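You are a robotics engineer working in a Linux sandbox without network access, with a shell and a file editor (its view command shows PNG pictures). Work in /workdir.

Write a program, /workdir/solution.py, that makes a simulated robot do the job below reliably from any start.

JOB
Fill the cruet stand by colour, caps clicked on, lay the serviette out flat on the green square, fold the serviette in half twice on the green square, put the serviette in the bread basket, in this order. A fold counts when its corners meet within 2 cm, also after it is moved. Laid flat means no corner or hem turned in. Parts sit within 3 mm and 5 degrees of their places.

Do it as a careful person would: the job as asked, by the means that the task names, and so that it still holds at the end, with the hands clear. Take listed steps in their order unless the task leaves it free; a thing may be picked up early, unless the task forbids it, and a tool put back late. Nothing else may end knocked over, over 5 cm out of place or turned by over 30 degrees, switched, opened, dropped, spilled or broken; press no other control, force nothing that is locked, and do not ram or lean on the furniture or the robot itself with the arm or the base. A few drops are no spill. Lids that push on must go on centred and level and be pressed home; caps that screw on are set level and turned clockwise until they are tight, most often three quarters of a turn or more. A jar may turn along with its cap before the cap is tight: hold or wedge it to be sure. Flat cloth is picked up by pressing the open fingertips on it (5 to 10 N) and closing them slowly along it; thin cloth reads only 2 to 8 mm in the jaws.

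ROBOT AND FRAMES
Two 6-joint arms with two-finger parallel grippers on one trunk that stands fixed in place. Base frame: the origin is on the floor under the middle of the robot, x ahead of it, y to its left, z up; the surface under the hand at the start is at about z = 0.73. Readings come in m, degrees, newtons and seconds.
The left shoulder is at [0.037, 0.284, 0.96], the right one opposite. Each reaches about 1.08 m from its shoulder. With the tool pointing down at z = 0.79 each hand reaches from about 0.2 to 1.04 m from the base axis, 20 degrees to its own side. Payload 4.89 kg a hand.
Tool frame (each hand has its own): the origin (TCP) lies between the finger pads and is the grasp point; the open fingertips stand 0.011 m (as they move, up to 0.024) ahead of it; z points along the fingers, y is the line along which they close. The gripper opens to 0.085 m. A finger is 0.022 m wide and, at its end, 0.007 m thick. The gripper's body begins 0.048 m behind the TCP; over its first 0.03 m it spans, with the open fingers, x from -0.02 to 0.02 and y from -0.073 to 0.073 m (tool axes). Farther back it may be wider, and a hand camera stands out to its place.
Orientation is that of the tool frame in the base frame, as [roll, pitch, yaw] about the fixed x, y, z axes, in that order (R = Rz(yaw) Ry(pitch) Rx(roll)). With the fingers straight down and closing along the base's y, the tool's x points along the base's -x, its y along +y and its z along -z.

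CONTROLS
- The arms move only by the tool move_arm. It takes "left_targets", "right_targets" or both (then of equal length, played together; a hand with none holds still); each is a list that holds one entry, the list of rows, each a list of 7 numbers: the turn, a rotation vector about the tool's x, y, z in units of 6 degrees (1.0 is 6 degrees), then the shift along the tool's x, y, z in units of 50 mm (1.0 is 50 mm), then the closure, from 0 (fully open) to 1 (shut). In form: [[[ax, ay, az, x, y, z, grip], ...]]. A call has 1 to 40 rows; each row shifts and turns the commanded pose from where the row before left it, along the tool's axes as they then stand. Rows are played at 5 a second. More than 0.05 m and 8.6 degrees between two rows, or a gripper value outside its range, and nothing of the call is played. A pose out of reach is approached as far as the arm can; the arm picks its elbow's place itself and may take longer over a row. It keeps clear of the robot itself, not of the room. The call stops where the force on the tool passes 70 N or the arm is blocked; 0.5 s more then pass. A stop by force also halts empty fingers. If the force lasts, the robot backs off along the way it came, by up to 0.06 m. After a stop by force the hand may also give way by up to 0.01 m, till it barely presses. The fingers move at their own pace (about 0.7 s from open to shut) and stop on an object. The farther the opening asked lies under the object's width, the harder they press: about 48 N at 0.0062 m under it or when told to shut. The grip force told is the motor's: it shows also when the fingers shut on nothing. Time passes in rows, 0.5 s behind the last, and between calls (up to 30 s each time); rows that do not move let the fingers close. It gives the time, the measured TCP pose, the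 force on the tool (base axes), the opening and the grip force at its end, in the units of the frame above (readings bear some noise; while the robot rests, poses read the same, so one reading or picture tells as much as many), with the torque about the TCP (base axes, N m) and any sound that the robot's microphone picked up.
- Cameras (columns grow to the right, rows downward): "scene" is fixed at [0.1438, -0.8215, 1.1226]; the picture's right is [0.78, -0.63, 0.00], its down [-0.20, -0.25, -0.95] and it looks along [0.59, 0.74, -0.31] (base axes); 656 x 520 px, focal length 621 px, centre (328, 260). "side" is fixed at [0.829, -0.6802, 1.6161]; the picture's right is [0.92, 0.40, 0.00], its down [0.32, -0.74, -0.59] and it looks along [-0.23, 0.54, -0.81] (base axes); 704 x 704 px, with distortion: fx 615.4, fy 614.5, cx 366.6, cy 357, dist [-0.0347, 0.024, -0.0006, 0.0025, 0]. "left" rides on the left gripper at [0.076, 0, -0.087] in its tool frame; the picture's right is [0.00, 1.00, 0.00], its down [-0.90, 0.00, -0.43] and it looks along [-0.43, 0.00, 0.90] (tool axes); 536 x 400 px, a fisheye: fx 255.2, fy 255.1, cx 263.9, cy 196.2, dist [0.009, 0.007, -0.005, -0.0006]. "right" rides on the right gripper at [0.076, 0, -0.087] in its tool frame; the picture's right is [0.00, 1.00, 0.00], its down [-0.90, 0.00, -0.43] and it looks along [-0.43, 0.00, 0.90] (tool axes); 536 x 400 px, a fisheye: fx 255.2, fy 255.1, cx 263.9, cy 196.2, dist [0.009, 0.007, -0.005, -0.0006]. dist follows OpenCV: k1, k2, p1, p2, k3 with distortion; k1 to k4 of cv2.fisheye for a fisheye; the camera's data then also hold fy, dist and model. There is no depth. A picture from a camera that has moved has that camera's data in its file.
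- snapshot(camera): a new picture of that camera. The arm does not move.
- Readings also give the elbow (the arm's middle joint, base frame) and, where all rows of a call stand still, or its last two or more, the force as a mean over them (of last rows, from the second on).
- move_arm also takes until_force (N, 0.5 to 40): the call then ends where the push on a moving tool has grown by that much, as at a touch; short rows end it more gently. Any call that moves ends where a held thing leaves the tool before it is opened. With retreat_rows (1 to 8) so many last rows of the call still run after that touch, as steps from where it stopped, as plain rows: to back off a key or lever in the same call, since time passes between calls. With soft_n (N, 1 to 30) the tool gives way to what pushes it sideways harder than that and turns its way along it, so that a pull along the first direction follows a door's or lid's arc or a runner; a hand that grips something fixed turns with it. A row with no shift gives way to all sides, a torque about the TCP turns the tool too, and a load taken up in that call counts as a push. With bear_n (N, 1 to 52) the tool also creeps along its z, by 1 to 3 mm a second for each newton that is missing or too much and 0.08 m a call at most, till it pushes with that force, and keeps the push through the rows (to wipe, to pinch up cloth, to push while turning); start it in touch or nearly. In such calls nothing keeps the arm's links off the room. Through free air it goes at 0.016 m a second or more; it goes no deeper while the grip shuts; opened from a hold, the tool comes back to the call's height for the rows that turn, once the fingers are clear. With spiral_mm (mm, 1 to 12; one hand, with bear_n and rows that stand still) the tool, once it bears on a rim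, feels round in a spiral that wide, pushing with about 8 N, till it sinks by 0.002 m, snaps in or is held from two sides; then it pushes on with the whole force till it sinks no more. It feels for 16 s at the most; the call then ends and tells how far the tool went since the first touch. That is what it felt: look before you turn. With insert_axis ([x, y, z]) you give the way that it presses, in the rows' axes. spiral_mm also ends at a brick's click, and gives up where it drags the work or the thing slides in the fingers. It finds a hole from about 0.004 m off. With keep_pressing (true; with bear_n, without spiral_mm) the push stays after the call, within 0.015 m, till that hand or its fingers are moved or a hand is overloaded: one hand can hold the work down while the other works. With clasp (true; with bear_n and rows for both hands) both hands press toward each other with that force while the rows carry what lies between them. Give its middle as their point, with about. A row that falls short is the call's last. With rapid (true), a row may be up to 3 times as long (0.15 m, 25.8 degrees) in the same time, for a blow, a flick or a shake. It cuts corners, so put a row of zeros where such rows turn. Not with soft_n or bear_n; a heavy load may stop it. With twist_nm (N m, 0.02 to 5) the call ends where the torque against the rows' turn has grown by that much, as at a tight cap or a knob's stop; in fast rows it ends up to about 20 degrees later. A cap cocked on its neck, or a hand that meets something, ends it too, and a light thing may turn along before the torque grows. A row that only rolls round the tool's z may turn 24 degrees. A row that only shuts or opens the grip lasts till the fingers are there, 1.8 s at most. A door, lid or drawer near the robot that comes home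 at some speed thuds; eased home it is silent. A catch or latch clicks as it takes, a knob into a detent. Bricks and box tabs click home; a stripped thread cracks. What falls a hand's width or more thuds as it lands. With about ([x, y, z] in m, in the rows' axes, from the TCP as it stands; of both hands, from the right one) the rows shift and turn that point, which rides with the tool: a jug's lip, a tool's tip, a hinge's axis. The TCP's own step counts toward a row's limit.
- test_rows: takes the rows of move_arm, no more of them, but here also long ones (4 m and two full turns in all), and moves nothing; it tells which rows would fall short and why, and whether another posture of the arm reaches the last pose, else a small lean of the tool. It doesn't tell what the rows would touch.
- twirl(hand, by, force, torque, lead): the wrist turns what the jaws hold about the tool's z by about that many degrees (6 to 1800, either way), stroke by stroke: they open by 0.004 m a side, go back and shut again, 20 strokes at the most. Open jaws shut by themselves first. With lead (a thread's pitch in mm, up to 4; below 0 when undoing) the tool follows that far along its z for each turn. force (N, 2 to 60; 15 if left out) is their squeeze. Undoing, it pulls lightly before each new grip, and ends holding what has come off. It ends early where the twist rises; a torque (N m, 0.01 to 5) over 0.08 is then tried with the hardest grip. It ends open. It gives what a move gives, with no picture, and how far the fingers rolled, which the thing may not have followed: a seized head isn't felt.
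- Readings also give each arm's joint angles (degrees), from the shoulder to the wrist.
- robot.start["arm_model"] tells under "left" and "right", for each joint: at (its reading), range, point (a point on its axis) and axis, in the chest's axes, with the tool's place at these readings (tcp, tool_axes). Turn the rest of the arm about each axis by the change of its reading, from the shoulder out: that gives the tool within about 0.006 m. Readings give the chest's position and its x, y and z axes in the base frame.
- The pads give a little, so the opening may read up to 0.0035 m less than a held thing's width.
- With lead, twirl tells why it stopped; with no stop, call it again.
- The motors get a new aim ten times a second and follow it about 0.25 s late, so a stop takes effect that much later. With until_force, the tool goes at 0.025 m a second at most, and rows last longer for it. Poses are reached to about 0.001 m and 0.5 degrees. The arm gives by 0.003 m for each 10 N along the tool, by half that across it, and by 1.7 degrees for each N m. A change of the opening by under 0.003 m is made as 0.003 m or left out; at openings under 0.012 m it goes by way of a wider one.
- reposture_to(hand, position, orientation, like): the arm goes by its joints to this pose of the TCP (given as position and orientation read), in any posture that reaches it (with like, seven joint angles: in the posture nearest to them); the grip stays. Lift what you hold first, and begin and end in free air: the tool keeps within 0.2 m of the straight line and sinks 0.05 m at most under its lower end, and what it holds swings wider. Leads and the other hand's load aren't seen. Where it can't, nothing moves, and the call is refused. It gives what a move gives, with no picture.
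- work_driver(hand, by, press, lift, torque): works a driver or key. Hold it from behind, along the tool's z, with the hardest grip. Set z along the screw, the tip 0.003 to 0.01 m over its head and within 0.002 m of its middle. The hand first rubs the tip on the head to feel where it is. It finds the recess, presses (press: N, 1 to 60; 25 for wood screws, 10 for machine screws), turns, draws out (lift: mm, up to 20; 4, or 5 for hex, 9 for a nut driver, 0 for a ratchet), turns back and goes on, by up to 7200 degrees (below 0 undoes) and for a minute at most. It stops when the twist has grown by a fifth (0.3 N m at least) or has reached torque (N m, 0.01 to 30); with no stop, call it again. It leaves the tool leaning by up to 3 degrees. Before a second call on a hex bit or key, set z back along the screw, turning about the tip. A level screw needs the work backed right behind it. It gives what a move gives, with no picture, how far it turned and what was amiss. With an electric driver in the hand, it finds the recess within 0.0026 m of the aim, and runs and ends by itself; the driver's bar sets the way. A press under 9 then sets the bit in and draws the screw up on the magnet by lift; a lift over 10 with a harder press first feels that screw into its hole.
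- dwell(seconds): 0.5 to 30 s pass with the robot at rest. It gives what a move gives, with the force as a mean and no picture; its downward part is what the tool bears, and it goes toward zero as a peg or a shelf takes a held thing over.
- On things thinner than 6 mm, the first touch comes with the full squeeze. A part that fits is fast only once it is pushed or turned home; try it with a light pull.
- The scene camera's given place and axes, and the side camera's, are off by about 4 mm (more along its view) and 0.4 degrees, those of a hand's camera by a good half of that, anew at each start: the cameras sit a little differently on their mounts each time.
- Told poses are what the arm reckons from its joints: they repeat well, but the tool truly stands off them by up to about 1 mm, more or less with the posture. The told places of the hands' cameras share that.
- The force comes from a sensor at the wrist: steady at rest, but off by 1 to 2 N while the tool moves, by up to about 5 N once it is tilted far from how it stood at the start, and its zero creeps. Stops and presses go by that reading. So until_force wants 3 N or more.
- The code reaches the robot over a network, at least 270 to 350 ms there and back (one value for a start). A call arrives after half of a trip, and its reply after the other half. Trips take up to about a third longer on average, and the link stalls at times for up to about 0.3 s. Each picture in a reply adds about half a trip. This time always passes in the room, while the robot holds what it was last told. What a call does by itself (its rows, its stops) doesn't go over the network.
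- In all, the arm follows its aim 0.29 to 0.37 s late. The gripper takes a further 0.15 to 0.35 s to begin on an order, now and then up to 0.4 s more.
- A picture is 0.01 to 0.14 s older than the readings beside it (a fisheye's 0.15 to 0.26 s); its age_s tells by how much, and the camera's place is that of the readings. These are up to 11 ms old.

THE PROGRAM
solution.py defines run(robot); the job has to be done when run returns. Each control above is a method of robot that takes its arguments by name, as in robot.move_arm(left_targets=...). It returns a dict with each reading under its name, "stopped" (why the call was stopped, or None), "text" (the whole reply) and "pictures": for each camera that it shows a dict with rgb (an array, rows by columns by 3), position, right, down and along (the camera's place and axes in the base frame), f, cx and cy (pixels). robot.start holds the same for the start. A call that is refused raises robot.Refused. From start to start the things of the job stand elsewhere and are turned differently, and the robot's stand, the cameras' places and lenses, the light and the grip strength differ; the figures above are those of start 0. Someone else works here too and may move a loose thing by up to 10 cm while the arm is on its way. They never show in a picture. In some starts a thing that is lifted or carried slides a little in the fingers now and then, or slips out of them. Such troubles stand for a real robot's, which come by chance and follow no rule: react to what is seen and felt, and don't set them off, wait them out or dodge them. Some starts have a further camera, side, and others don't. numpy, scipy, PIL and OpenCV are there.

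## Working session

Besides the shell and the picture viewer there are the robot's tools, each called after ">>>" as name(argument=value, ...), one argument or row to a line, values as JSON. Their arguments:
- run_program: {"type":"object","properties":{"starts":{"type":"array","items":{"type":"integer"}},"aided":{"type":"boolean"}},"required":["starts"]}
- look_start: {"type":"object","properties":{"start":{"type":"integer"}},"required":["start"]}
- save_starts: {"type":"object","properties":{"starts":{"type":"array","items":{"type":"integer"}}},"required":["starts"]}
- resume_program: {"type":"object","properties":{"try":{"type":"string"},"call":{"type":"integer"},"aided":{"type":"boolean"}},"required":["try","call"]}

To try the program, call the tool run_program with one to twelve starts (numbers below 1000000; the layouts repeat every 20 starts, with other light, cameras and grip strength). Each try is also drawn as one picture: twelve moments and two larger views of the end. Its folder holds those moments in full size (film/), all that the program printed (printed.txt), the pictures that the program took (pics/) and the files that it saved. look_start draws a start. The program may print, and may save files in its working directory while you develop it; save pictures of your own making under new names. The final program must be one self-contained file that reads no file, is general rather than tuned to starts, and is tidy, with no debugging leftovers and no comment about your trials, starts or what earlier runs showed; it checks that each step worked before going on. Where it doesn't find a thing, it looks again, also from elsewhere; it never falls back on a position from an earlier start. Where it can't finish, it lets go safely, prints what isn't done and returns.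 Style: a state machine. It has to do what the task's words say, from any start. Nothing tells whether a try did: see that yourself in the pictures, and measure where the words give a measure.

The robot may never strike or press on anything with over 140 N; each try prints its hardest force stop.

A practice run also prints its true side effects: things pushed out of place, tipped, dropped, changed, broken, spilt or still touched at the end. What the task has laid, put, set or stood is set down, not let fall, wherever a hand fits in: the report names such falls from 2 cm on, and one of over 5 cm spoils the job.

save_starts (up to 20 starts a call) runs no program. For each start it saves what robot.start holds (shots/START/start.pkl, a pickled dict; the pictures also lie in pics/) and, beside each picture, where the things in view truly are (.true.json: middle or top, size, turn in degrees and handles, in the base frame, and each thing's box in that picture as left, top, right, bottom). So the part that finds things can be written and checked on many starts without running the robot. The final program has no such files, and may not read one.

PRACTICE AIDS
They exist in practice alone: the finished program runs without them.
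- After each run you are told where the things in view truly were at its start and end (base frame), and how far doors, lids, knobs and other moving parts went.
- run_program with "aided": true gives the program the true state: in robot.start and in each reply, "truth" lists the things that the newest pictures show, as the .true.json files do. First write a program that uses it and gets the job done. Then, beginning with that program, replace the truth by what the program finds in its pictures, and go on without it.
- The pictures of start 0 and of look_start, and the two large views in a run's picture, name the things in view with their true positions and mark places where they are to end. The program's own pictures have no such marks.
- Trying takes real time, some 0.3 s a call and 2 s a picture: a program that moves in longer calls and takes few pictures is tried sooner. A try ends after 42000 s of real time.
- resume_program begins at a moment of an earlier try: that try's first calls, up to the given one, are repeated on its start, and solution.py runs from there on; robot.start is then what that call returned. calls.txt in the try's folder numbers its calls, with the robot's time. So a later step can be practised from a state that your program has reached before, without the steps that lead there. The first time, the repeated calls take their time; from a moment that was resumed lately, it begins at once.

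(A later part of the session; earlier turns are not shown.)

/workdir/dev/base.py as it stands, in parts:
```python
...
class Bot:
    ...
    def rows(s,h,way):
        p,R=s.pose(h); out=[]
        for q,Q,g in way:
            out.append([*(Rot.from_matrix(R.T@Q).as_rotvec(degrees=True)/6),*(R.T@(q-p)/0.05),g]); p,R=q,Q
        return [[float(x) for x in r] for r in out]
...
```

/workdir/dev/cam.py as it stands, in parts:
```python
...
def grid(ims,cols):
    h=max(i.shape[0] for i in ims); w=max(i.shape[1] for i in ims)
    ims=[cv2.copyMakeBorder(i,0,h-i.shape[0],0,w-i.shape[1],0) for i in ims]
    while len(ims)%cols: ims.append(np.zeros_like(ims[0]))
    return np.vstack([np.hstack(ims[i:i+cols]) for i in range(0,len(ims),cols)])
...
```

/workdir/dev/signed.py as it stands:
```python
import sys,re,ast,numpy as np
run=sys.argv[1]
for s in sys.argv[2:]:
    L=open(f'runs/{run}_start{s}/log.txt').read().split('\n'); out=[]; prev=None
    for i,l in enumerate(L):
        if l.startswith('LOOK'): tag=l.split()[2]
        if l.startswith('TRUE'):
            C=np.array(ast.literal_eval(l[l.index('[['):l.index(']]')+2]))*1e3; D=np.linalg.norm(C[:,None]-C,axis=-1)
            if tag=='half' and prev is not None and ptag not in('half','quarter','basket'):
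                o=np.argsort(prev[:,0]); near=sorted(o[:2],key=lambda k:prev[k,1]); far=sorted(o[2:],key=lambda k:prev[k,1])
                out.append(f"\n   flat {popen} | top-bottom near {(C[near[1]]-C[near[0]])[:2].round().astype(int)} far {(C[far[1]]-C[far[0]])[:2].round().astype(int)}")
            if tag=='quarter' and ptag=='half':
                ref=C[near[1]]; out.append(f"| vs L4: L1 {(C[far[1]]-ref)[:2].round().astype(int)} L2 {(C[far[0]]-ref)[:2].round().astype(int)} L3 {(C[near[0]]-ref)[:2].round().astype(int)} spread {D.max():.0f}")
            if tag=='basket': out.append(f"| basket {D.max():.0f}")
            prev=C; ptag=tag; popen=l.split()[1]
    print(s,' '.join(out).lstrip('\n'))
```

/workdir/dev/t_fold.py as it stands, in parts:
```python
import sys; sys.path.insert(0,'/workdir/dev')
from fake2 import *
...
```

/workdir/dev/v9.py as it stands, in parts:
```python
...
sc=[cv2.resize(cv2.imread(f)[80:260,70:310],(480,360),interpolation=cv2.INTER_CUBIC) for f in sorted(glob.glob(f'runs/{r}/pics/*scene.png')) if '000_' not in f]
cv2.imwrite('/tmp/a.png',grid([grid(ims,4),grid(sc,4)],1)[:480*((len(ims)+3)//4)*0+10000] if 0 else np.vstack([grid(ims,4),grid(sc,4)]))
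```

>>> run_program(
  starts=[40,41,42,83,24,25,26,27,28,29,197,39],
  aided=true,
)

```text
start 40: the program ran to its end; ended at 618 s after 278 calls; force stops 0; side effects: none; picture: runs/017_start40/film.png
truly, at the start (base frame, m): cruet stand middle [0.687, -0.315, 0.742], turned -85.0 degrees; oil cruet middle [0.572, -0.446, 0.78], turned 171.0 degrees; vinegar cruet middle [0.581, -0.212, 0.78], turned -50.0 degrees; salt cruet middle [0.6, -0.296, 0.757], turned -78.0 degrees; pepper cruet middle [0.602, -0.362, 0.757], turned -83.0 degrees; oil cap middle [0.52, -0.246, 0.739], turned -112.0 degrees; vinegar cap middle [0.54, -0.332, 0.739], turned -131.0 degrees; salt cap middle [0.514, -0.39, 0.739], turned 83.0 degrees; pepper cap middle [0.551, -0.1, 0.739], turned 47.0 degrees; serviette middle [0.697, 0.045, 0.748], its own corners [[0.68, 0.114, 0.731], [0.627, 0.055, 0.731], [0.745, -0.075, 0.731], [0.783, 0.071, 0.731]], 28% lying open; green square top [0.7, 0.35, 0.73], turned -90.0 degrees; basket top [0.853, -0.32, 0.734], turned -90.0 degrees; bread basket middle [0.853, -0.32, 0.75], turned -90.0 degrees
truly, at the end (base frame, m): cruet stand middle [0.687, -0.315, 0.742], turned -85.0 degrees; oil cruet middle [0.572, -0.446, 0.78], turned 171.0 degrees; vinegar cruet middle [0.581, -0.212, 0.78], turned -50.0 degrees; salt cruet middle [0.6, -0.296, 0.757], turned -78.0 degrees; pepper cruet middle [0.602, -0.362, 0.757], turned -83.0 degrees; oil cap middle [0.52, -0.246, 0.739], turned -112.0 degrees; vinegar cap middle [0.54, -0.332, 0.739], turned -131.0 degrees; salt cap middle [0.514, -0.39, 0.739], turned 83.0 degrees; pepper cap middle [0.551, -0.1, 0.739], turned 47.0 degrees; serviette middle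 [0.68, 0.373, 0.733], its own corners [[0.632, 0.513, 0.731], [0.713, 0.237, 0.731], [0.791, 0.24, 0.731], [0.747, 0.522, 0.731]], 55% lying open; green square top [0.7, 0.35, 0.73], turned -90.0 degrees; basket top [0.853, -0.32, 0.734], turned -90.0 degrees
ttlttttttttHttttttttHtlttttttt 0 5307

start 41: the program ran to its end; ended at 619 s after 266 calls; force stops 0; side effects: none; picture: runs/017_start41/film.png
truly, at the start (base frame, m): cruet stand middle [0.681, -0.388, 0.742], turned -97.0 degrees; oil cruet middle [0.595, -0.475, 0.78], turned -90.0 degrees; vinegar cruet middle [0.588, -0.243, 0.78], turned -90.0 degrees; salt cruet middle [0.552, -0.298, 0.757], turned -91.0 degrees; pepper cruet middle [0.595, -0.4, 0.757], turned -90.0 degrees; oil cap middle [0.534, -0.352, 0.739], turned 7.0 degrees; vinegar cap middle [0.521, -0.442, 0.739], turned 92.0 degrees; salt cap middle [0.537, -0.5, 0.739], turned 41.0 degrees; pepper cap middle [0.515, -0.108, 0.739], turned -87.0 degrees; serviette middle [0.671, -0.053, 0.746], its own corners [[0.674, 0.008, 0.73], [0.61, -0.048, 0.731], [0.665, -0.182, 0.731], [0.75, -0.067, 0.731]], 31% lying open; green square top [0.7, 0.3, 0.73], turned -90.0 degrees; basket top [0.853, -0.37, 0.734], turned -90.0 degrees; bread basket middle [0.853, -0.37, 0.75], turned -90.0 degrees
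truly, at the end (base frame, m): cruet stand middle [0.681, -0.388, 0.742], turned -97.0 degrees; oil cruet middle [0.595, -0.475, 0.78], turned -90.0 degrees; vinegar cruet middle [0.588, -0.243, 0.78], turned -90.0 degrees; salt cruet middle [0.552, -0.298, 0.757], turned -91.0 degrees; pepper cruet middle [0.595, -0.4, 0.757], turned -90.0 degrees; oil cap middle [0.534, -0.352, 0.739], turned 7.0 degrees; vinegar cap middle [0.521, -0.442, 0.739], turned 92.0 degrees; salt cap middle [0.537, -0.5, 0.739], turned 41.0 degrees; pepper cap middle [0.515, -0.108, 0.739], turned -87.0 degrees; serviette middle [0.714, 0.222, 0.732], its own corners [[0.569, 0.371, 0.731], [0.56, 0.084, 0.733], [0.856, 0.071, 0.731], [0.843, 0.347, 0.731]], 96% lying open; green square top [0.7, 0.3, 0.73], turned -90.0 degrees; basket top [0.853, -0.37, 0.734], turned -90.0 degrees
tttllptsfHttttttttHllttl 0 5518

start 42: the program ran to its end; ended at 615 s after 278 calls; force stops 0; side effects: none; picture: runs/017_start42/film.png
truly, at the start (base frame, m): cruet stand middle [0.695, -0.538, 0.742], turned -92.0 degrees; oil cruet middle [0.563, -0.619, 0.78], turned 42.0 degrees; vinegar cruet middle [0.61, -0.413, 0.78], turned -91.0 degrees; salt cruet middle [0.603, -0.482, 0.757], turned -111.0 degrees; pepper cruet middle [0.555, -0.543, 0.757], turned 14.0 degrees; oil cap middle [0.612, -0.537, 0.739], turned -120.0 degrees; vinegar cap middle [0.542, -0.388, 0.739], turned -100.0 degrees; salt cap middle [0.499, -0.615, 0.739], turned -14.0 degrees; pepper cap middle [0.516, -0.312, 0.739], turned 167.0 degrees; serviette middle [0.698, -0.195, 0.746], its own corners [[0.699, -0.14, 0.733], [0.633, -0.184, 0.731], [0.689, -0.316, 0.731], [0.784,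 -0.161, 0.731]], 32% lying open; green square top [0.7, 0.15, 0.73], turned -90.0 degrees; basket top [0.853, -0.52, 0.734], turned -90.0 degrees
truly, at the end (base frame, m): cruet stand middle [0.695, -0.538, 0.742], turned -92.0 degrees; oil cruet middle [0.563, -0.619, 0.78], turned 42.0 degrees; vinegar cruet middle [0.61, -0.413, 0.78], turned -91.0 degrees; salt cruet middle [0.603, -0.482, 0.757], turned -111.0 degrees; pepper cruet middle [0.555, -0.543, 0.757], turned 14.0 degrees; oil cap middle [0.612, -0.537, 0.739], turned -120.0 degrees; vinegar cap middle [0.542, -0.388, 0.739], turned -100.0 degrees; salt cap middle [0.499, -0.615, 0.739], turned -14.0 degrees; pepper cap middle [0.516, -0.312, 0.739], turned 167.0 degrees; serviette middle [0.683, 0.169, 0.732], its own corners [[0.55, 0.299, 0.731], [0.55, 0.022, 0.731], [0.828, 0.025, 0.736], [0.798, 0.295, 0.748]], 92% lying open; green square top [0.7, 0.15, 0.73], turned -90.0 degrees; basket top [0.853, -0.52, 0.734], turned -90.0 degrees
tllfHttlttttttttHttttttl 0 5500

start 83: the program ran to its end; ended at 555 s after 231 calls; force stops 0; side effects: none; picture: runs/017_start83/film.png
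truly, at the start (base frame, m): cruet stand middle [0.596, -0.388, 0.742], turned -87.0 degrees; oil cruet middle [0.493, -0.487, 0.78], turned -100.0 degrees; vinegar cruet middle [0.462, -0.246, 0.78], turned -96.0 degrees; salt cruet middle [0.508, -0.314, 0.757], turned -64.0 degrees; pepper cruet middle [0.473, -0.406, 0.757], turned 138.0 degrees; oil cap middle [0.451, -0.324, 0.739], turned -31.0 degrees; vinegar cap middle [0.397, -0.378, 0.739], turned 156.0 degrees; salt cap middle [0.422, -0.468, 0.739], turned 154.0 degrees; pepper cap middle [0.456, -0.158, 0.739], turned -132.0 degrees; serviette middle [0.564, -0.033, 0.746], its own corners [[0.553, 0.028, 0.731], [0.49, -0.031, 0.731], [0.534, -0.18, 0.731], [0.688, -0.049, 0.731]], 37% lying open; green square top [0.6, 0.3, 0.73], turned -90.0 degrees; basket top [0.753, -0.37, 0.734], turned -90.0 degrees; bread basket middle [0.753, -0.37, 0.75], turned -90.0 degrees
truly, at the end (base frame, m): cruet stand middle [0.596, -0.388, 0.742], turned -87.0 degrees; oil cruet middle [0.493, -0.487, 0.78], turned -100.0 degrees; vinegar cruet middle [0.462, -0.246, 0.78], turned -96.0 degrees; salt cruet middle [0.508, -0.314, 0.757], turned -64.0 degrees; pepper cruet middle [0.473, -0.406, 0.757], turned 138.0 degrees; oil cap middle [0.451, -0.324, 0.739], turned -31.0 degrees; vinegar cap middle [0.397, -0.378, 0.739], turned 156.0 degrees; salt cap middle [0.422, -0.468, 0.739], turned 154.0 degrees; pepper cap middle [0.456, -0.158, 0.739], turned -132.0 degrees; serviette middle [0.503, 0.287, 0.735], its own corners [[0.352, 0.175, 0.738], [0.64, 0.162, 0.733], [0.61, 0.449, 0.734], [0.387, 0.308, 0.731]], 71% lying open; green square top [0.6, 0.3, 0.73], turned -90.0 degrees; basket top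 [0.753, -0.37, 0.734], turned -90.0 degrees; bread basket middle [0.753, -0.37, 0.75], turned -90.0 degrees
tlplsffHttttttttHttttlp 0 5281

start 24: the program ran to its end; ended at 601 s after 275 calls; force stops 0; side effects: none; picture: runs/017_start24/film.png
truly, at the start (base frame, m): cruet stand middle [0.59, -0.396, 0.742], turned 84.0 degrees; oil cruet middle [0.478, -0.477, 0.78], turned -74.0 degrees; vinegar cruet middle [0.465, -0.205, 0.78], turned -88.0 degrees; salt cruet middle [0.505, -0.348, 0.757], turned -90.0 degrees; pepper cruet middle [0.461, -0.405, 0.757], turned -81.0 degrees; oil cap middle [0.492, -0.282, 0.739], turned -63.0 degrees; vinegar cap middle [0.416, -0.305, 0.739], turned 122.0 degrees; salt cap middle [0.414, -0.464, 0.739], turned -101.0 degrees; pepper cap middle [0.448, -0.147, 0.739], turned 120.0 degrees; serviette middle [0.513, -0.049, 0.746], its own corners [[0.515, 0.013, 0.73], [0.445, -0.024, 0.731], [0.518, -0.181, 0.731], [0.615, -0.102, 0.731]], 30% lying open; green square top [0.6, 0.3, 0.73], turned -90.0 degrees; basket top [0.753, -0.37, 0.734], turned -90.0 degrees; bread basket middle [0.753, -0.37, 0.75], turned -90.0 degrees
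truly, at the end (base frame, m): cruet stand middle [0.59, -0.396, 0.742], turned 84.0 degrees; oil cruet middle [0.478, -0.477, 0.78], turned -74.0 degrees; vinegar cruet middle [0.465, -0.205, 0.78], turned -88.0 degrees; salt cruet middle [0.505, -0.348, 0.757], turned -90.0 degrees; pepper cruet middle [0.461, -0.405, 0.757], turned -81.0 degrees; oil cap middle [0.492, -0.282, 0.739], turned -63.0 degrees; vinegar cap middle [0.416, -0.305, 0.739], turned 122.0 degrees; salt cap middle [0.414, -0.464, 0.739], turned -101.0 degrees; pepper cap middle [0.448, -0.147, 0.739], turned 120.0 degrees; serviette middle [0.6, 0.312, 0.731], its own corners [[0.45, 0.169, 0.735], [0.742, 0.164, 0.737], [0.747, 0.459, 0.731], [0.457, 0.461, 0.731]], 98% lying open; green square top [0.6, 0.3, 0.73], turned -90.0 degrees; basket top [0.753, -0.37, 0.734], turned -90.0 degrees; peg middle [1.04, 0.4, 0.738], turned -6.0 degrees; peg middle [1.045, 0.345, 0.738], turned 5.0 degrees; peg tin middle [1.06, 0.49, 0.75], turned -90.0 degrees
ttttttttHttttttttHtttlltlss 0 5228

start 25: the program ran to its end; ended at 543 s after 222 calls; force stops 0; side effects: none; picture: runs/017_start25/film.png
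truly, at the start (base frame, m): cruet stand middle [0.704, -0.418, 0.742], turned 90.0 degrees; oil cruet middle [0.601, -0.533, 0.78], turned -145.0 degrees; vinegar cruet middle [0.518, -0.257, 0.78], turned -96.0 degrees; salt cruet middle [0.612, -0.398, 0.757], turned -97.0 degrees; pepper cruet middle [0.622, -0.463, 0.757], turned -69.0 degrees; oil cap middle [0.493, -0.369, 0.739], turned -6.0 degrees; vinegar cap middle [0.553, -0.431, 0.739], turned 85.0 degrees; salt cap middle [0.511, -0.543, 0.739], turned 179.0 degrees; pepper cap middle [0.567, -0.322, 0.739], turned 170.0 degrees; serviette middle [0.655, -0.082, 0.746], its own corners [[0.639, -0.023, 0.731], [0.591, -0.089, 0.731], [0.684, -0.202, 0.731], [0.78, -0.088, 0.731]], 31% lying open; green square top [0.7, 0.25, 0.73], turned -90.0 degrees; basket top [0.853, -0.42, 0.734], turned -90.0 degrees; bread basket middle [0.853, -0.42, 0.75], turned -90.0 degrees
truly, at the end (base frame, m): cruet stand middle [0.704, -0.418, 0.742], turned 90.0 degrees; oil cruet middle [0.601, -0.533, 0.78], turned -145.0 degrees; vinegar cruet middle [0.518, -0.257, 0.78], turned -96.0 degrees; salt cruet middle [0.612, -0.398, 0.757], turned -97.0 degrees; pepper cruet middle [0.622, -0.463, 0.757], turned -69.0 degrees; oil cap middle [0.493, -0.369, 0.739], turned -6.0 degrees; vinegar cap middle [0.553, -0.431, 0.739], turned 85.0 degrees; salt cap middle [0.511, -0.543, 0.739], turned 179.0 degrees; pepper cap middle [0.567, -0.322, 0.739], turned 170.0 degrees; serviette middle [0.73, 0.096, 0.737], its own corners [[0.695, 0.283, 0.733], [0.696, 0.03, 0.731], [0.774, -0.084, 0.731], [0.734, 0.092, 0.731]], 45% lying open; green square top [0.7, 0.25, 0.73], turned -90.0 degrees; basket top [0.853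, -0.42, 0.734], turned -90.0 degrees; teal t-shirt middle [1.082, -0.028, 0.752], its own corners (two of the hem, then the upper outer ends) [[1.124, -0.048, 0.731], [1.089, -0.014, 0.752], [1.166, -0.095, 0.733], [1.114, 0.046, 0.731]], the middle of its top edge [0.982, -0.106, 0.734], 24% lying open; peg middle [1.145, 0.295, 0.738], turned 5.0 degrees; peg middle [1.14, 0.35, 0.738], turned -6.0 degrees
tltltllssslslfffH 0 5347

start 26: the program ran to its end; ended at 571 s after 248 calls; force stops 0; side effects: none; picture: runs/017_start26/film.png
truly, at the start (base frame, m): cruet stand middle [0.595, -0.428, 0.742], turned -93.0 degrees; oil cruet middle [0.502, -0.518, 0.78], turned 84.0 degrees; vinegar cruet middle [0.5, -0.297, 0.78], turned -91.0 degrees; salt cruet middle [0.506, -0.378, 0.757], turned 110.0 degrees; pepper cruet middle [0.482, -0.454, 0.757], turned -108.0 degrees; oil cap middle [0.45, -0.362, 0.739], turned -65.0 degrees; vinegar cap middle [0.4, -0.486, 0.739], turned 48.0 degrees; salt cap middle [0.392, -0.54, 0.739], turned -14.0 degrees; pepper cap middle [0.446, -0.202, 0.739], turned 38.0 degrees; serviette middle [0.571, -0.112, 0.746], its own corners [[0.562, -0.04, 0.73], [0.495, -0.11, 0.731], [0.567, -0.246, 0.731], [0.692, -0.115, 0.731]], 34% lying open; green square top [0.6, 0.25, 0.73], turned -90.0 degrees; basket top [0.753, -0.428, 0.734], turned -91.0 degrees; bread basket middle [0.753, -0.428, 0.75], turned -91.0 degrees; teal t-shirt middle [0.982, -0.028, 0.752], its own corners (two of the hem, then the upper outer ends) [[1.024, -0.048, 0.731], [0.989, -0.014, 0.752], [1.066, -0.095, 0.733], [1.014, 0.046, 0.731]], the middle of its top edge [0.882, -0.106, 0.734], 24% lying open
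truly, at the end (base frame, m): cruet stand middle [0.595, -0.428, 0.742], turned -93.0 degrees; oil cruet middle [0.502, -0.518, 0.78], turned 84.0 degrees; vinegar cruet middle [0.5, -0.297, 0.78], turned -91.0 degrees; salt cruet middle [0.506, -0.378, 0.757], turned 110.0 degrees; pepper cruet middle [0.482, -0.454, 0.757], turned -108.0 degrees; oil cap middle [0.45, -0.362, 0.739], turned -65.0 degrees; vinegar cap middle [0.4, -0.486, 0.739], turned 48.0 degrees; salt cap middle [0.392, -0.54, 0.739], turned -14.0 degrees; pepper cap middle [0.446, -0.202, 0.739], turned 38.0 degrees; serviette middle [0.599, 0.164, 0.734], its own corners [[0.737, 0.24, 0.731], [0.748, 0.23, 0.733], [0.457, 0.234, 0.736], [0.452, 0.185, 0.731]], 48% lying open; green square top [0.6, 0.25, 0.73], turned -90.0 degrees; basket top [0.753, -0.428, 0.734], turned -91.0 degrees; teal t-shirt middle [0.982, -0.028, 0.752], its own corners (two of the hem, then the upper outer ends) [[1.024, -0.048, 0.731], [0.989, -0.014, 0.752], [1.066, -0.095, 0.733], [1.014, 0.046, 0.731]], the middle of its top edge [0.882, -0.106, 0.734], 24% lying open; peg middle [1.045, 0.295, 0.738], turned 5.0 degrees; peg middle [1.04, 0.35, 0.738], turned -6.0 degrees
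tlllllllllllplsf 1 5271

start 27: the program ran to its end; ended at 516 s after 220 calls; force stops 0; side effects: none; picture: runs/017_start27/film.png
truly, at the start (base frame, m): cruet stand middle [0.699, -0.435, 0.742], turned -90.0 degrees; oil cruet middle [0.58, -0.533, 0.78], turned -82.0 degrees; vinegar cruet middle [0.6, -0.296, 0.78], turned -90.0 degrees; salt cruet middle [0.596, -0.36, 0.757], turned 22.0 degrees; pepper cruet middle [0.549, -0.432, 0.757], turned -109.0 degrees; oil cap middle [0.514, -0.29, 0.739], turned -108.0 degrees; vinegar cap middle [0.532, -0.374, 0.739], turned -35.0 degrees; salt cap middle [0.502, -0.526, 0.739], turned 5.0 degrees; pepper cap middle [0.532, -0.212, 0.739], turned -137.0 degrees; serviette middle [0.677, -0.117, 0.745], its own corners [[0.668, -0.062, 0.73], [0.601, -0.103, 0.731], [0.68, -0.248, 0.731], [0.766, -0.118, 0.731]], 33% lying open; green square top [0.7, 0.25, 0.73], turned -90.0 degrees; basket top [0.853, -0.42, 0.734], turned -90.0 degrees; bread basket middle [0.853, -0.42, 0.75], turned -90.0 degrees
truly, at the end (base frame, m): cruet stand middle [0.699, -0.435, 0.742], turned -90.0 degrees; oil cruet middle [0.58, -0.533, 0.78], turned -82.0 degrees; vinegar cruet middle [0.6, -0.296, 0.78], turned -90.0 degrees; salt cruet middle [0.596, -0.36, 0.757], turned 22.0 degrees; pepper cruet middle [0.549, -0.432, 0.757], turned -109.0 degrees; oil cap middle [0.514, -0.29, 0.739], turned -108.0 degrees; vinegar cap middle [0.532, -0.374, 0.739], turned -35.0 degrees; salt cap middle [0.502, -0.526, 0.739], turned 5.0 degrees; pepper cap middle [0.532, -0.212, 0.739], turned -137.0 degrees; serviette middle [0.774, 0.168, 0.733], its own corners [[0.903, 0.006, 0.734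], [0.925, 0.286, 0.735], [0.66, 0.332, 0.737], [0.626, 0.075, 0.731]], 90% lying open; green square top [0.7, 0.25, 0.73], turned -90.0 degrees; basket top [0.853, -0.42, 0.734], turned -90.0 degrees; peg middle [1.145, 0.295, 0.738], turned 5.0 degrees; peg middle [1.14, 0.35, 0.738], turned -6.0 degrees; peg tin middle [1.16, 0.44, 0.75], turned -90.0 degrees; teal t-shirt middle [1.082, -0.029, 0.752], its own corners (two of the hem, then the upper outer ends) [[1.124, -0.048, 0.731], [1.089, -0.014, 0.752], [1.166, -0.095, 0.733], [1.114, 0.046, 0.731]], the middle of its top edge [0.982, -0.106, 0.734], 24% lying open
tltlffHllplpltl 0 5300

start 28: the program ran to its end; ended at 537 s after 234 calls; force stops 0; side effects: none; picture: runs/017_start28/film.png
truly, at the start (base frame, m): cruet stand middle [0.601, -0.344, 0.742], turned -89.0 degrees; oil cruet middle [0.52, -0.473, 0.78], turned -5.0 degrees; vinegar cruet middle [0.448, -0.131, 0.78], turned -106.0 degrees; salt cruet middle [0.507, -0.303, 0.757], turned -130.0 degrees; pepper cruet middle [0.511, -0.383, 0.757], turned -70.0 degrees; oil cap middle [0.446, -0.274, 0.739], turned -153.0 degrees; vinegar cap middle [0.456, -0.394, 0.739], turned 27.0 degrees; salt cap middle [0.45, -0.468, 0.739], turned 65.0 degrees; pepper cap middle [0.462, -0.213, 0.739], turned 8.0 degrees; serviette middle [0.583, -0.019, 0.747], its own corners [[0.57, 0.045, 0.731], [0.509, -0.019, 0.731], [0.59, -0.156, 0.731], [0.668, 0.002, 0.731]], 30% lying open; green square top [0.6, 0.3, 0.73], turned -90.0 degrees; basket top [0.753, -0.37, 0.734], turned -90.0 degrees; bread basket middle [0.753, -0.37, 0.75], turned -90.0 degrees; teal t-shirt middle [0.982, 0.022, 0.752], its own corners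 (two of the hem, then the upper outer ends) [[1.024, 0.002, 0.731], [0.989, 0.036, 0.752], [1.066, -0.045, 0.733], [1.014, 0.096, 0.731]], the middle of its top edge [0.882, -0.056, 0.734], 24% lying open
truly, at the end (base frame, m): cruet stand middle [0.601, -0.344, 0.742], turned -89.0 degrees; oil cruet middle [0.52, -0.473, 0.78], turned -5.0 degrees; vinegar cruet middle [0.448, -0.131, 0.78], turned -106.0 degrees; salt cruet middle [0.507, -0.303, 0.757], turned -130.0 degrees; pepper cruet middle [0.511, -0.383, 0.757], turned -70.0 degrees; oil cap middle [0.446, -0.274, 0.739], turned -153.0 degrees; vinegar cap middle [0.456, -0.394, 0.739], turned 27.0 degrees; salt cap middle [0.45, -0.468, 0.739], turned 65.0 degrees; pepper cap middle [0.462, -0.213, 0.739], turned 8.0 degrees; serviette middle [0.587, 0.223, 0.732], its own corners [[0.444, 0.071, 0.734], [0.738, 0.083, 0.732], [0.73, 0.377, 0.731], [0.476, 0.307, 0.732]], 98% lying open; green square top [0.6, 0.3, 0.73], turned -90.0 degrees; basket top [0.753, -0.37, 0.734], turned -90.0 degrees; teal t-shirt middle [0.982, 0.022, 0.752], its own corners (two of the hem, then the upper outer ends) [[1.024, 0.002, 0.731], [0.989, 0.036, 0.752], [1.066, -0.045, 0.733], [1.014, 0.096, 0.731]], the middle of its top edge [0.882, -0.056, 0.734], 24% lying open; peg middle [1.04, 0.4, 0.738], turned -6.0 degrees; peg middle [1.045, 0.345, 0.738], turned 5.0 degrees; peg tin middle [1.06, 0.49, 0.75], turned -90.0 degrees
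tlffHtttttttltlplpl 0 5485

start 29: the program ran to its end; ended at 510 s after 222 calls; force stops 0; side effects: none; picture: runs/017_start29/film.png
truly, at the start (base frame, m): cruet stand middle [0.641, -0.483, 0.742], turned -86.0 degrees; oil cruet middle [0.525, -0.561, 0.78], turned 3.0 degrees; vinegar cruet middle [0.475, -0.365, 0.78], turned -98.0 degrees; salt cruet middle [0.538, -0.411, 0.757], turned -69.0 degrees; pepper cruet middle [0.519, -0.501, 0.757], turned 1.0 degrees; oil cap middle [0.471, -0.433, 0.739], turned 88.0 degrees; vinegar cap middle [0.454, -0.481, 0.739], turned 148.0 degrees; salt cap middle [0.443, -0.551, 0.739], turned 54.0 degrees; pepper cap middle [0.503, -0.189, 0.739], turned 16.0 degrees; serviette middle [0.629, -0.142, 0.746], its own corners [[0.628, -0.068, 0.731], [0.547, -0.124, 0.731], [0.613, -0.278, 0.731], [0.719, -0.163, 0.731]], 35% lying open; green square top [0.65, 0.2, 0.73], turned -90.0 degrees; basket top [0.803, -0.47, 0.734], turned -90.0 degrees; bread basket middle [0.803, -0.47, 0.75], turned -90.0 degrees
truly, at the end (base frame, m): cruet stand middle [0.641, -0.483, 0.742], turned -86.0 degrees; oil cruet middle [0.525, -0.561, 0.78], turned 3.0 degrees; vinegar cruet middle [0.475, -0.365, 0.78], turned -98.0 degrees; salt cruet middle [0.538, -0.411, 0.757], turned -69.0 degrees; pepper cruet middle [0.519, -0.501, 0.757], turned 1.0 degrees; oil cap middle [0.471, -0.433, 0.739], turned 88.0 degrees; vinegar cap middle [0.454, -0.481, 0.739], turned 148.0 degrees; salt cap middle [0.443, -0.551, 0.739], turned 54.0 degrees; pepper cap middle [0.503, -0.189, 0.739], turned 16.0 degrees; serviette middle [0.687, 0.207, 0.742], its own corners [[0.656, 0.093, 0.731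], [0.577, 0.179, 0.731], [0.709, 0.378, 0.731], [0.642, 0.175, 0.742]], 37% lying open; green square top [0.65, 0.2, 0.73], turned -90.0 degrees; basket top [0.803, -0.47, 0.734], turned -90.0 degrees; peg middle [1.09, 0.3, 0.738], turned -6.0 degrees; peg middle [1.095, 0.245, 0.738], turned 5.0 degrees; peg tin middle [1.11, 0.39, 0.75], turned -90.0 degrees
tlltttttttlsfHttttll 0 5216

start 197: the program ran to its end; ended at 575 s after 245 calls; force stops 0; side effects: none; picture: runs/017_start197/film.png
truly, at the start (base frame, m): cruet stand middle [0.591, -0.423, 0.742], turned -88.0 degrees; oil cruet middle [0.494, -0.539, 0.78], turned -158.0 degrees; vinegar cruet middle [0.49, -0.323, 0.78], turned -92.0 degrees; salt cruet middle [0.483, -0.39, 0.757], turned -142.0 degrees; pepper cruet middle [0.439, -0.473, 0.757], turned -143.0 degrees; oil cap middle [0.402, -0.355, 0.739], turned 81.0 degrees; vinegar cap middle [0.415, -0.417, 0.739], turned 94.0 degrees; salt cap middle [0.392, -0.557, 0.739], turned -101.0 degrees; pepper cap middle [0.418, -0.261, 0.739], turned 41.0 degrees; serviette middle [0.564, -0.082, 0.747], its own corners [[0.57, -0.034, 0.731], [0.493, -0.083, 0.731], [0.534, -0.233, 0.731], [0.647, -0.042, 0.73]], 34% lying open; green square top [0.6, 0.25, 0.73], turned -90.0 degrees; basket top [0.753, -0.42, 0.734], turned -90.0 degrees; bread basket middle [0.753, -0.42, 0.75], turned -90.0 degrees
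truly, at the end (base frame, m): cruet stand middle [0.591, -0.423, 0.742], turned -88.0 degrees; oil cruet middle [0.494, -0.539, 0.78], turned -158.0 degrees; vinegar cruet middle [0.49, -0.323, 0.78], turned -92.0 degrees; salt cruet middle [0.483, -0.39, 0.757], turned -142.0 degrees; pepper cruet middle [0.439, -0.473, 0.757], turned -143.0 degrees; oil cap middle [0.402, -0.355, 0.739], turned 81.0 degrees; vinegar cap middle [0.415, -0.417, 0.739], turned 94.0 degrees; salt cap middle [0.392, -0.557, 0.739], turned -101.0 degrees; pepper cap middle [0.418, -0.261, 0.739], turned 41.0 degrees; serviette middle [0.626, 0.275, 0.742], its own corners [[0.668, 0.155, 0.731], [0.662, 0.315, 0.731], [0.591, 0.385, 0.731], [0.611, 0.163, 0.739]], 32% lying open; green square top [0.6, 0.25, 0.73], turned -90.0 degrees; basket top [0.753, -0.42, 0.734], turned -90.0 degrees; bread basket middle [0.753, -0.42, 0.75], turned -90.0 degrees; peg middle [1.04, 0.35, 0.738], turned -6.0 degrees; peg middle [1.045, 0.295, 0.738], turned 5.0 degrees; peg tin middle [1.06, 0.44, 0.75], turned -90.0 degrees
tttttttlplsfffHttttttttH 0 5262

start 39: the program ran to its end; ended at 589 s after 270 calls; force stops 0; side effects: none; picture: runs/017_start39/film.png
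truly, at the start (base frame, m): cruet stand middle [0.59, -0.438, 0.742], turned -88.0 degrees; oil cruet middle [0.504, -0.514, 0.78], turned -101.0 degrees; vinegar cruet middle [0.42, -0.265, 0.78], turned -98.0 degrees; salt cruet middle [0.516, -0.305, 0.757], turned -80.0 degrees; pepper cruet middle [0.468, -0.364, 0.757], turned -113.0 degrees; oil cap middle [0.411, -0.344, 0.739], turned -10.0 degrees; vinegar cap middle [0.408, -0.469, 0.739], turned 120.0 degrees; salt cap middle [0.47, -0.426, 0.739], turned 176.0 degrees; pepper cap middle [0.446, -0.163, 0.739], turned 156.0 degrees; serviette middle [0.59, -0.09, 0.746], its own corners [[0.593, -0.019, 0.732], [0.531, -0.066, 0.736], [0.6, -0.223, 0.731], [0.662, -0.062, 0.731]], 32% lying open; green square top [0.6, 0.25, 0.73], turned -90.0 degrees; basket top [0.744, -0.415, 0.734], turned -90.0 degrees; bread basket middle [0.744, -0.415, 0.75], turned -90.0 degrees
truly, at the end (base frame, m): cruet stand middle [0.59, -0.438, 0.742], turned -88.0 degrees; oil cruet middle [0.504, -0.514, 0.78], turned -101.0 degrees; vinegar cruet middle [0.42, -0.265, 0.78], turned -98.0 degrees; salt cruet middle [0.516, -0.305, 0.757], turned -80.0 degrees; pepper cruet middle [0.468, -0.364, 0.757], turned -113.0 degrees; oil cap middle [0.411, -0.344, 0.739], turned -10.0 degrees; vinegar cap middle [0.408, -0.469, 0.739], turned 120.0 degrees; salt cap middle [0.47, -0.426, 0.739], turned 176.0 degrees; pepper cap middle [0.446, -0.163, 0.739], turned 156.0 degrees; serviette middle [0.63, 0.163, 0.735], its own corners [[0.654, 0.214, 0.731], [0.577, 0.358, 0.735], [0.534, 0.089, 0.748], [0.7, -0.028, 0.731]], 76% lying open; green square top [0.6, 0.25, 0.73], turned -90.0 degrees; basket top [0.744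, -0.415, 0.734], turned -90.0 degrees; peg middle [1.045, 0.295, 0.738], turned 5.0 degrees; peg middle [1.04, 0.35, 0.738], turned -6.0 degrees; teal t-shirt middle [0.982, -0.028, 0.752], its own corners (two of the hem, then the upper outer ends) [[1.024, -0.048, 0.731], [0.989, -0.014, 0.752], [1.066, -0.095, 0.733], [1.014, 0.046, 0.731]], the middle of its top edge [0.882, -0.106, 0.734], 24% lying open; peg tin middle [1.06, 0.44, 0.75], turned -90.0 degrees
ttlplllssfHtttttlltttl 0 5336
```

```bash
cd /workdir; cat > dev/looks.py <<'EOF'
import sys; sys.path.insert(0,'/workdir/dev')
from cam import *
run=sys.argv[1]; sc=float(sys.argv[2]); cols=int(sys.argv[3]); ss=sys.argv[4:]; rows=[]
for s in ss:
    ims=[cv2.resize(cv2.imread(f),None,fx=sc,fy=sc,interpolation=cv2.INTER_AREA) for f in sorted(glob.glob(f'runs/{run}_start{s}/look_*.png'))]
    for k,im in enumerate(ims): cv2.putText(im,s if k==0 else str(k+1),(2,16),0,0.6 if k==0 else 0.4,(255,255,0),2 if k==0 else 1)
    if ims: rows.append(grid(ims,cols))
cv2.imwrite('/tmp/a.png',np.vstack(rows))
EOF
python3 dev/looks.py 017 0.28 16 40 41 42 83 24 25; cp /tmp/a.png /tmp/a1.png; python3 dev/looks.py 017 0.28 16 26 27 28 29 197 39;  python3 dev/signed.py 017 40 41 42 83 24 25 26 27 28 29 197 39; for s in 40 41 42 83 24 25 26 27 28 29 197 39; do echo $s $(grep -E '^(P |DO (set|fold|shake|put))' runs/017_start$s/log.txt | awk '{if($1=="P")printf "%s%s ", substr($2,1,1), $3*10000; else printf "%s ", toupper(substr($2,1,2) substr($2,6,1))}'); done
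```

```text
40 
41    flat 0.98 | top-bottom near [21  2] far [31 30]
42    flat 0.96 | top-bottom near [-16 -13] far [-16  19]
83    flat 0.99 | top-bottom near [-4  3] far [-6  9] | vs L4: L1 [ 3 -1] L2 [ 21 -14] L3 [ 4 -9] spread 26
24 
25    flat 0.97 | top-bottom near [-4 14] far [0 6] | vs L4: L1 [-5  2] L2 [-4 -1] L3 [ 17 -28] spread 38 | basket 34
26 
27    flat 0.98 | top-bottom near [-33  55] far [  8 -17] | vs L4: L1 [ -5 -31] L2 [ 24 -63] L3 [  -3 -121] spread 121
28    flat 0.98 | top-bottom near [ -6 -12] far [-9 -8] | vs L4: L1 [20  6] L2 [ 51 -23] L3 [  7 -27] spread 56
29    flat 0.98 | top-bottom near [-17 -14] far [-16  12]
197    flat 0.96 | top-bottom near [ 2 16] far [-3 -9] | vs L4: L1 [23 16] L2 [24 19] L3 [ -6 -21] spread 51 | basket 35
39    flat 1.0 | top-bottom near [ 0 -7] far [-1  3]
40 l15 r24 SEO SH_ l20 SH_ l20 l20 r20
41 l20 r23 l23 r16 SEO FOO l20 r20 SH_ l20 SH_ l20 l20 r0 SEO l29 r16 l23 r20
42 l21 r21 l24 r24 FOO l53 r105 SH_ l32 l46 r21 SH_ l21 l18 r18 SEO
83 l16 r19 l16 r19 FOO l27 r24 FOT l84 r24 SH_ l41 SH_ l19 l19 r19
24 SH_ l20 SH_ l20 l24 r15 l20 r15 l20 r20
25 l20 r27 l20 r37 SEO l20 r27 l20 r14 SEO l20 r17 FOO l20 r27 FOT l44 r31 PUN r37 SH_ r68
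26 l0 SEO l0 SEO l0 SEO l0 SEO l0 SEO l0 SEO l21 r0 SEO l21 r0 SEO l21 r17 l17 r17 l17 r21 l17 r21 FOO l21 r61
27 l16 r20 l20 r20 FOO l23 r23 FOT l52 r23 SH_ l23 l23 r20 l20 r20 l16 r20 l16 r59 SEO l16 r56 SEO
28 l17 r21 FOO l23 r23 FOT l101 r23 SH_ l21 l21 r21 l21 r17 l21 r17 l21 r17
29 l16 r21 l21 r23 SEO l21 r21 FOO l23 r68 SH_ l21 l23 r16 l23 r21 SEO
197 l20 r17 l20 r20 FOO l29 r23 FOT l29 r32 PUN r55 SH_ r20 SH_ l20
39 l22 r22 l22 r22 SEO l22 r22 l0 SEO FOO l25 r22 SH_ l22 l14 SEO l14 SEO l14 SEO
```

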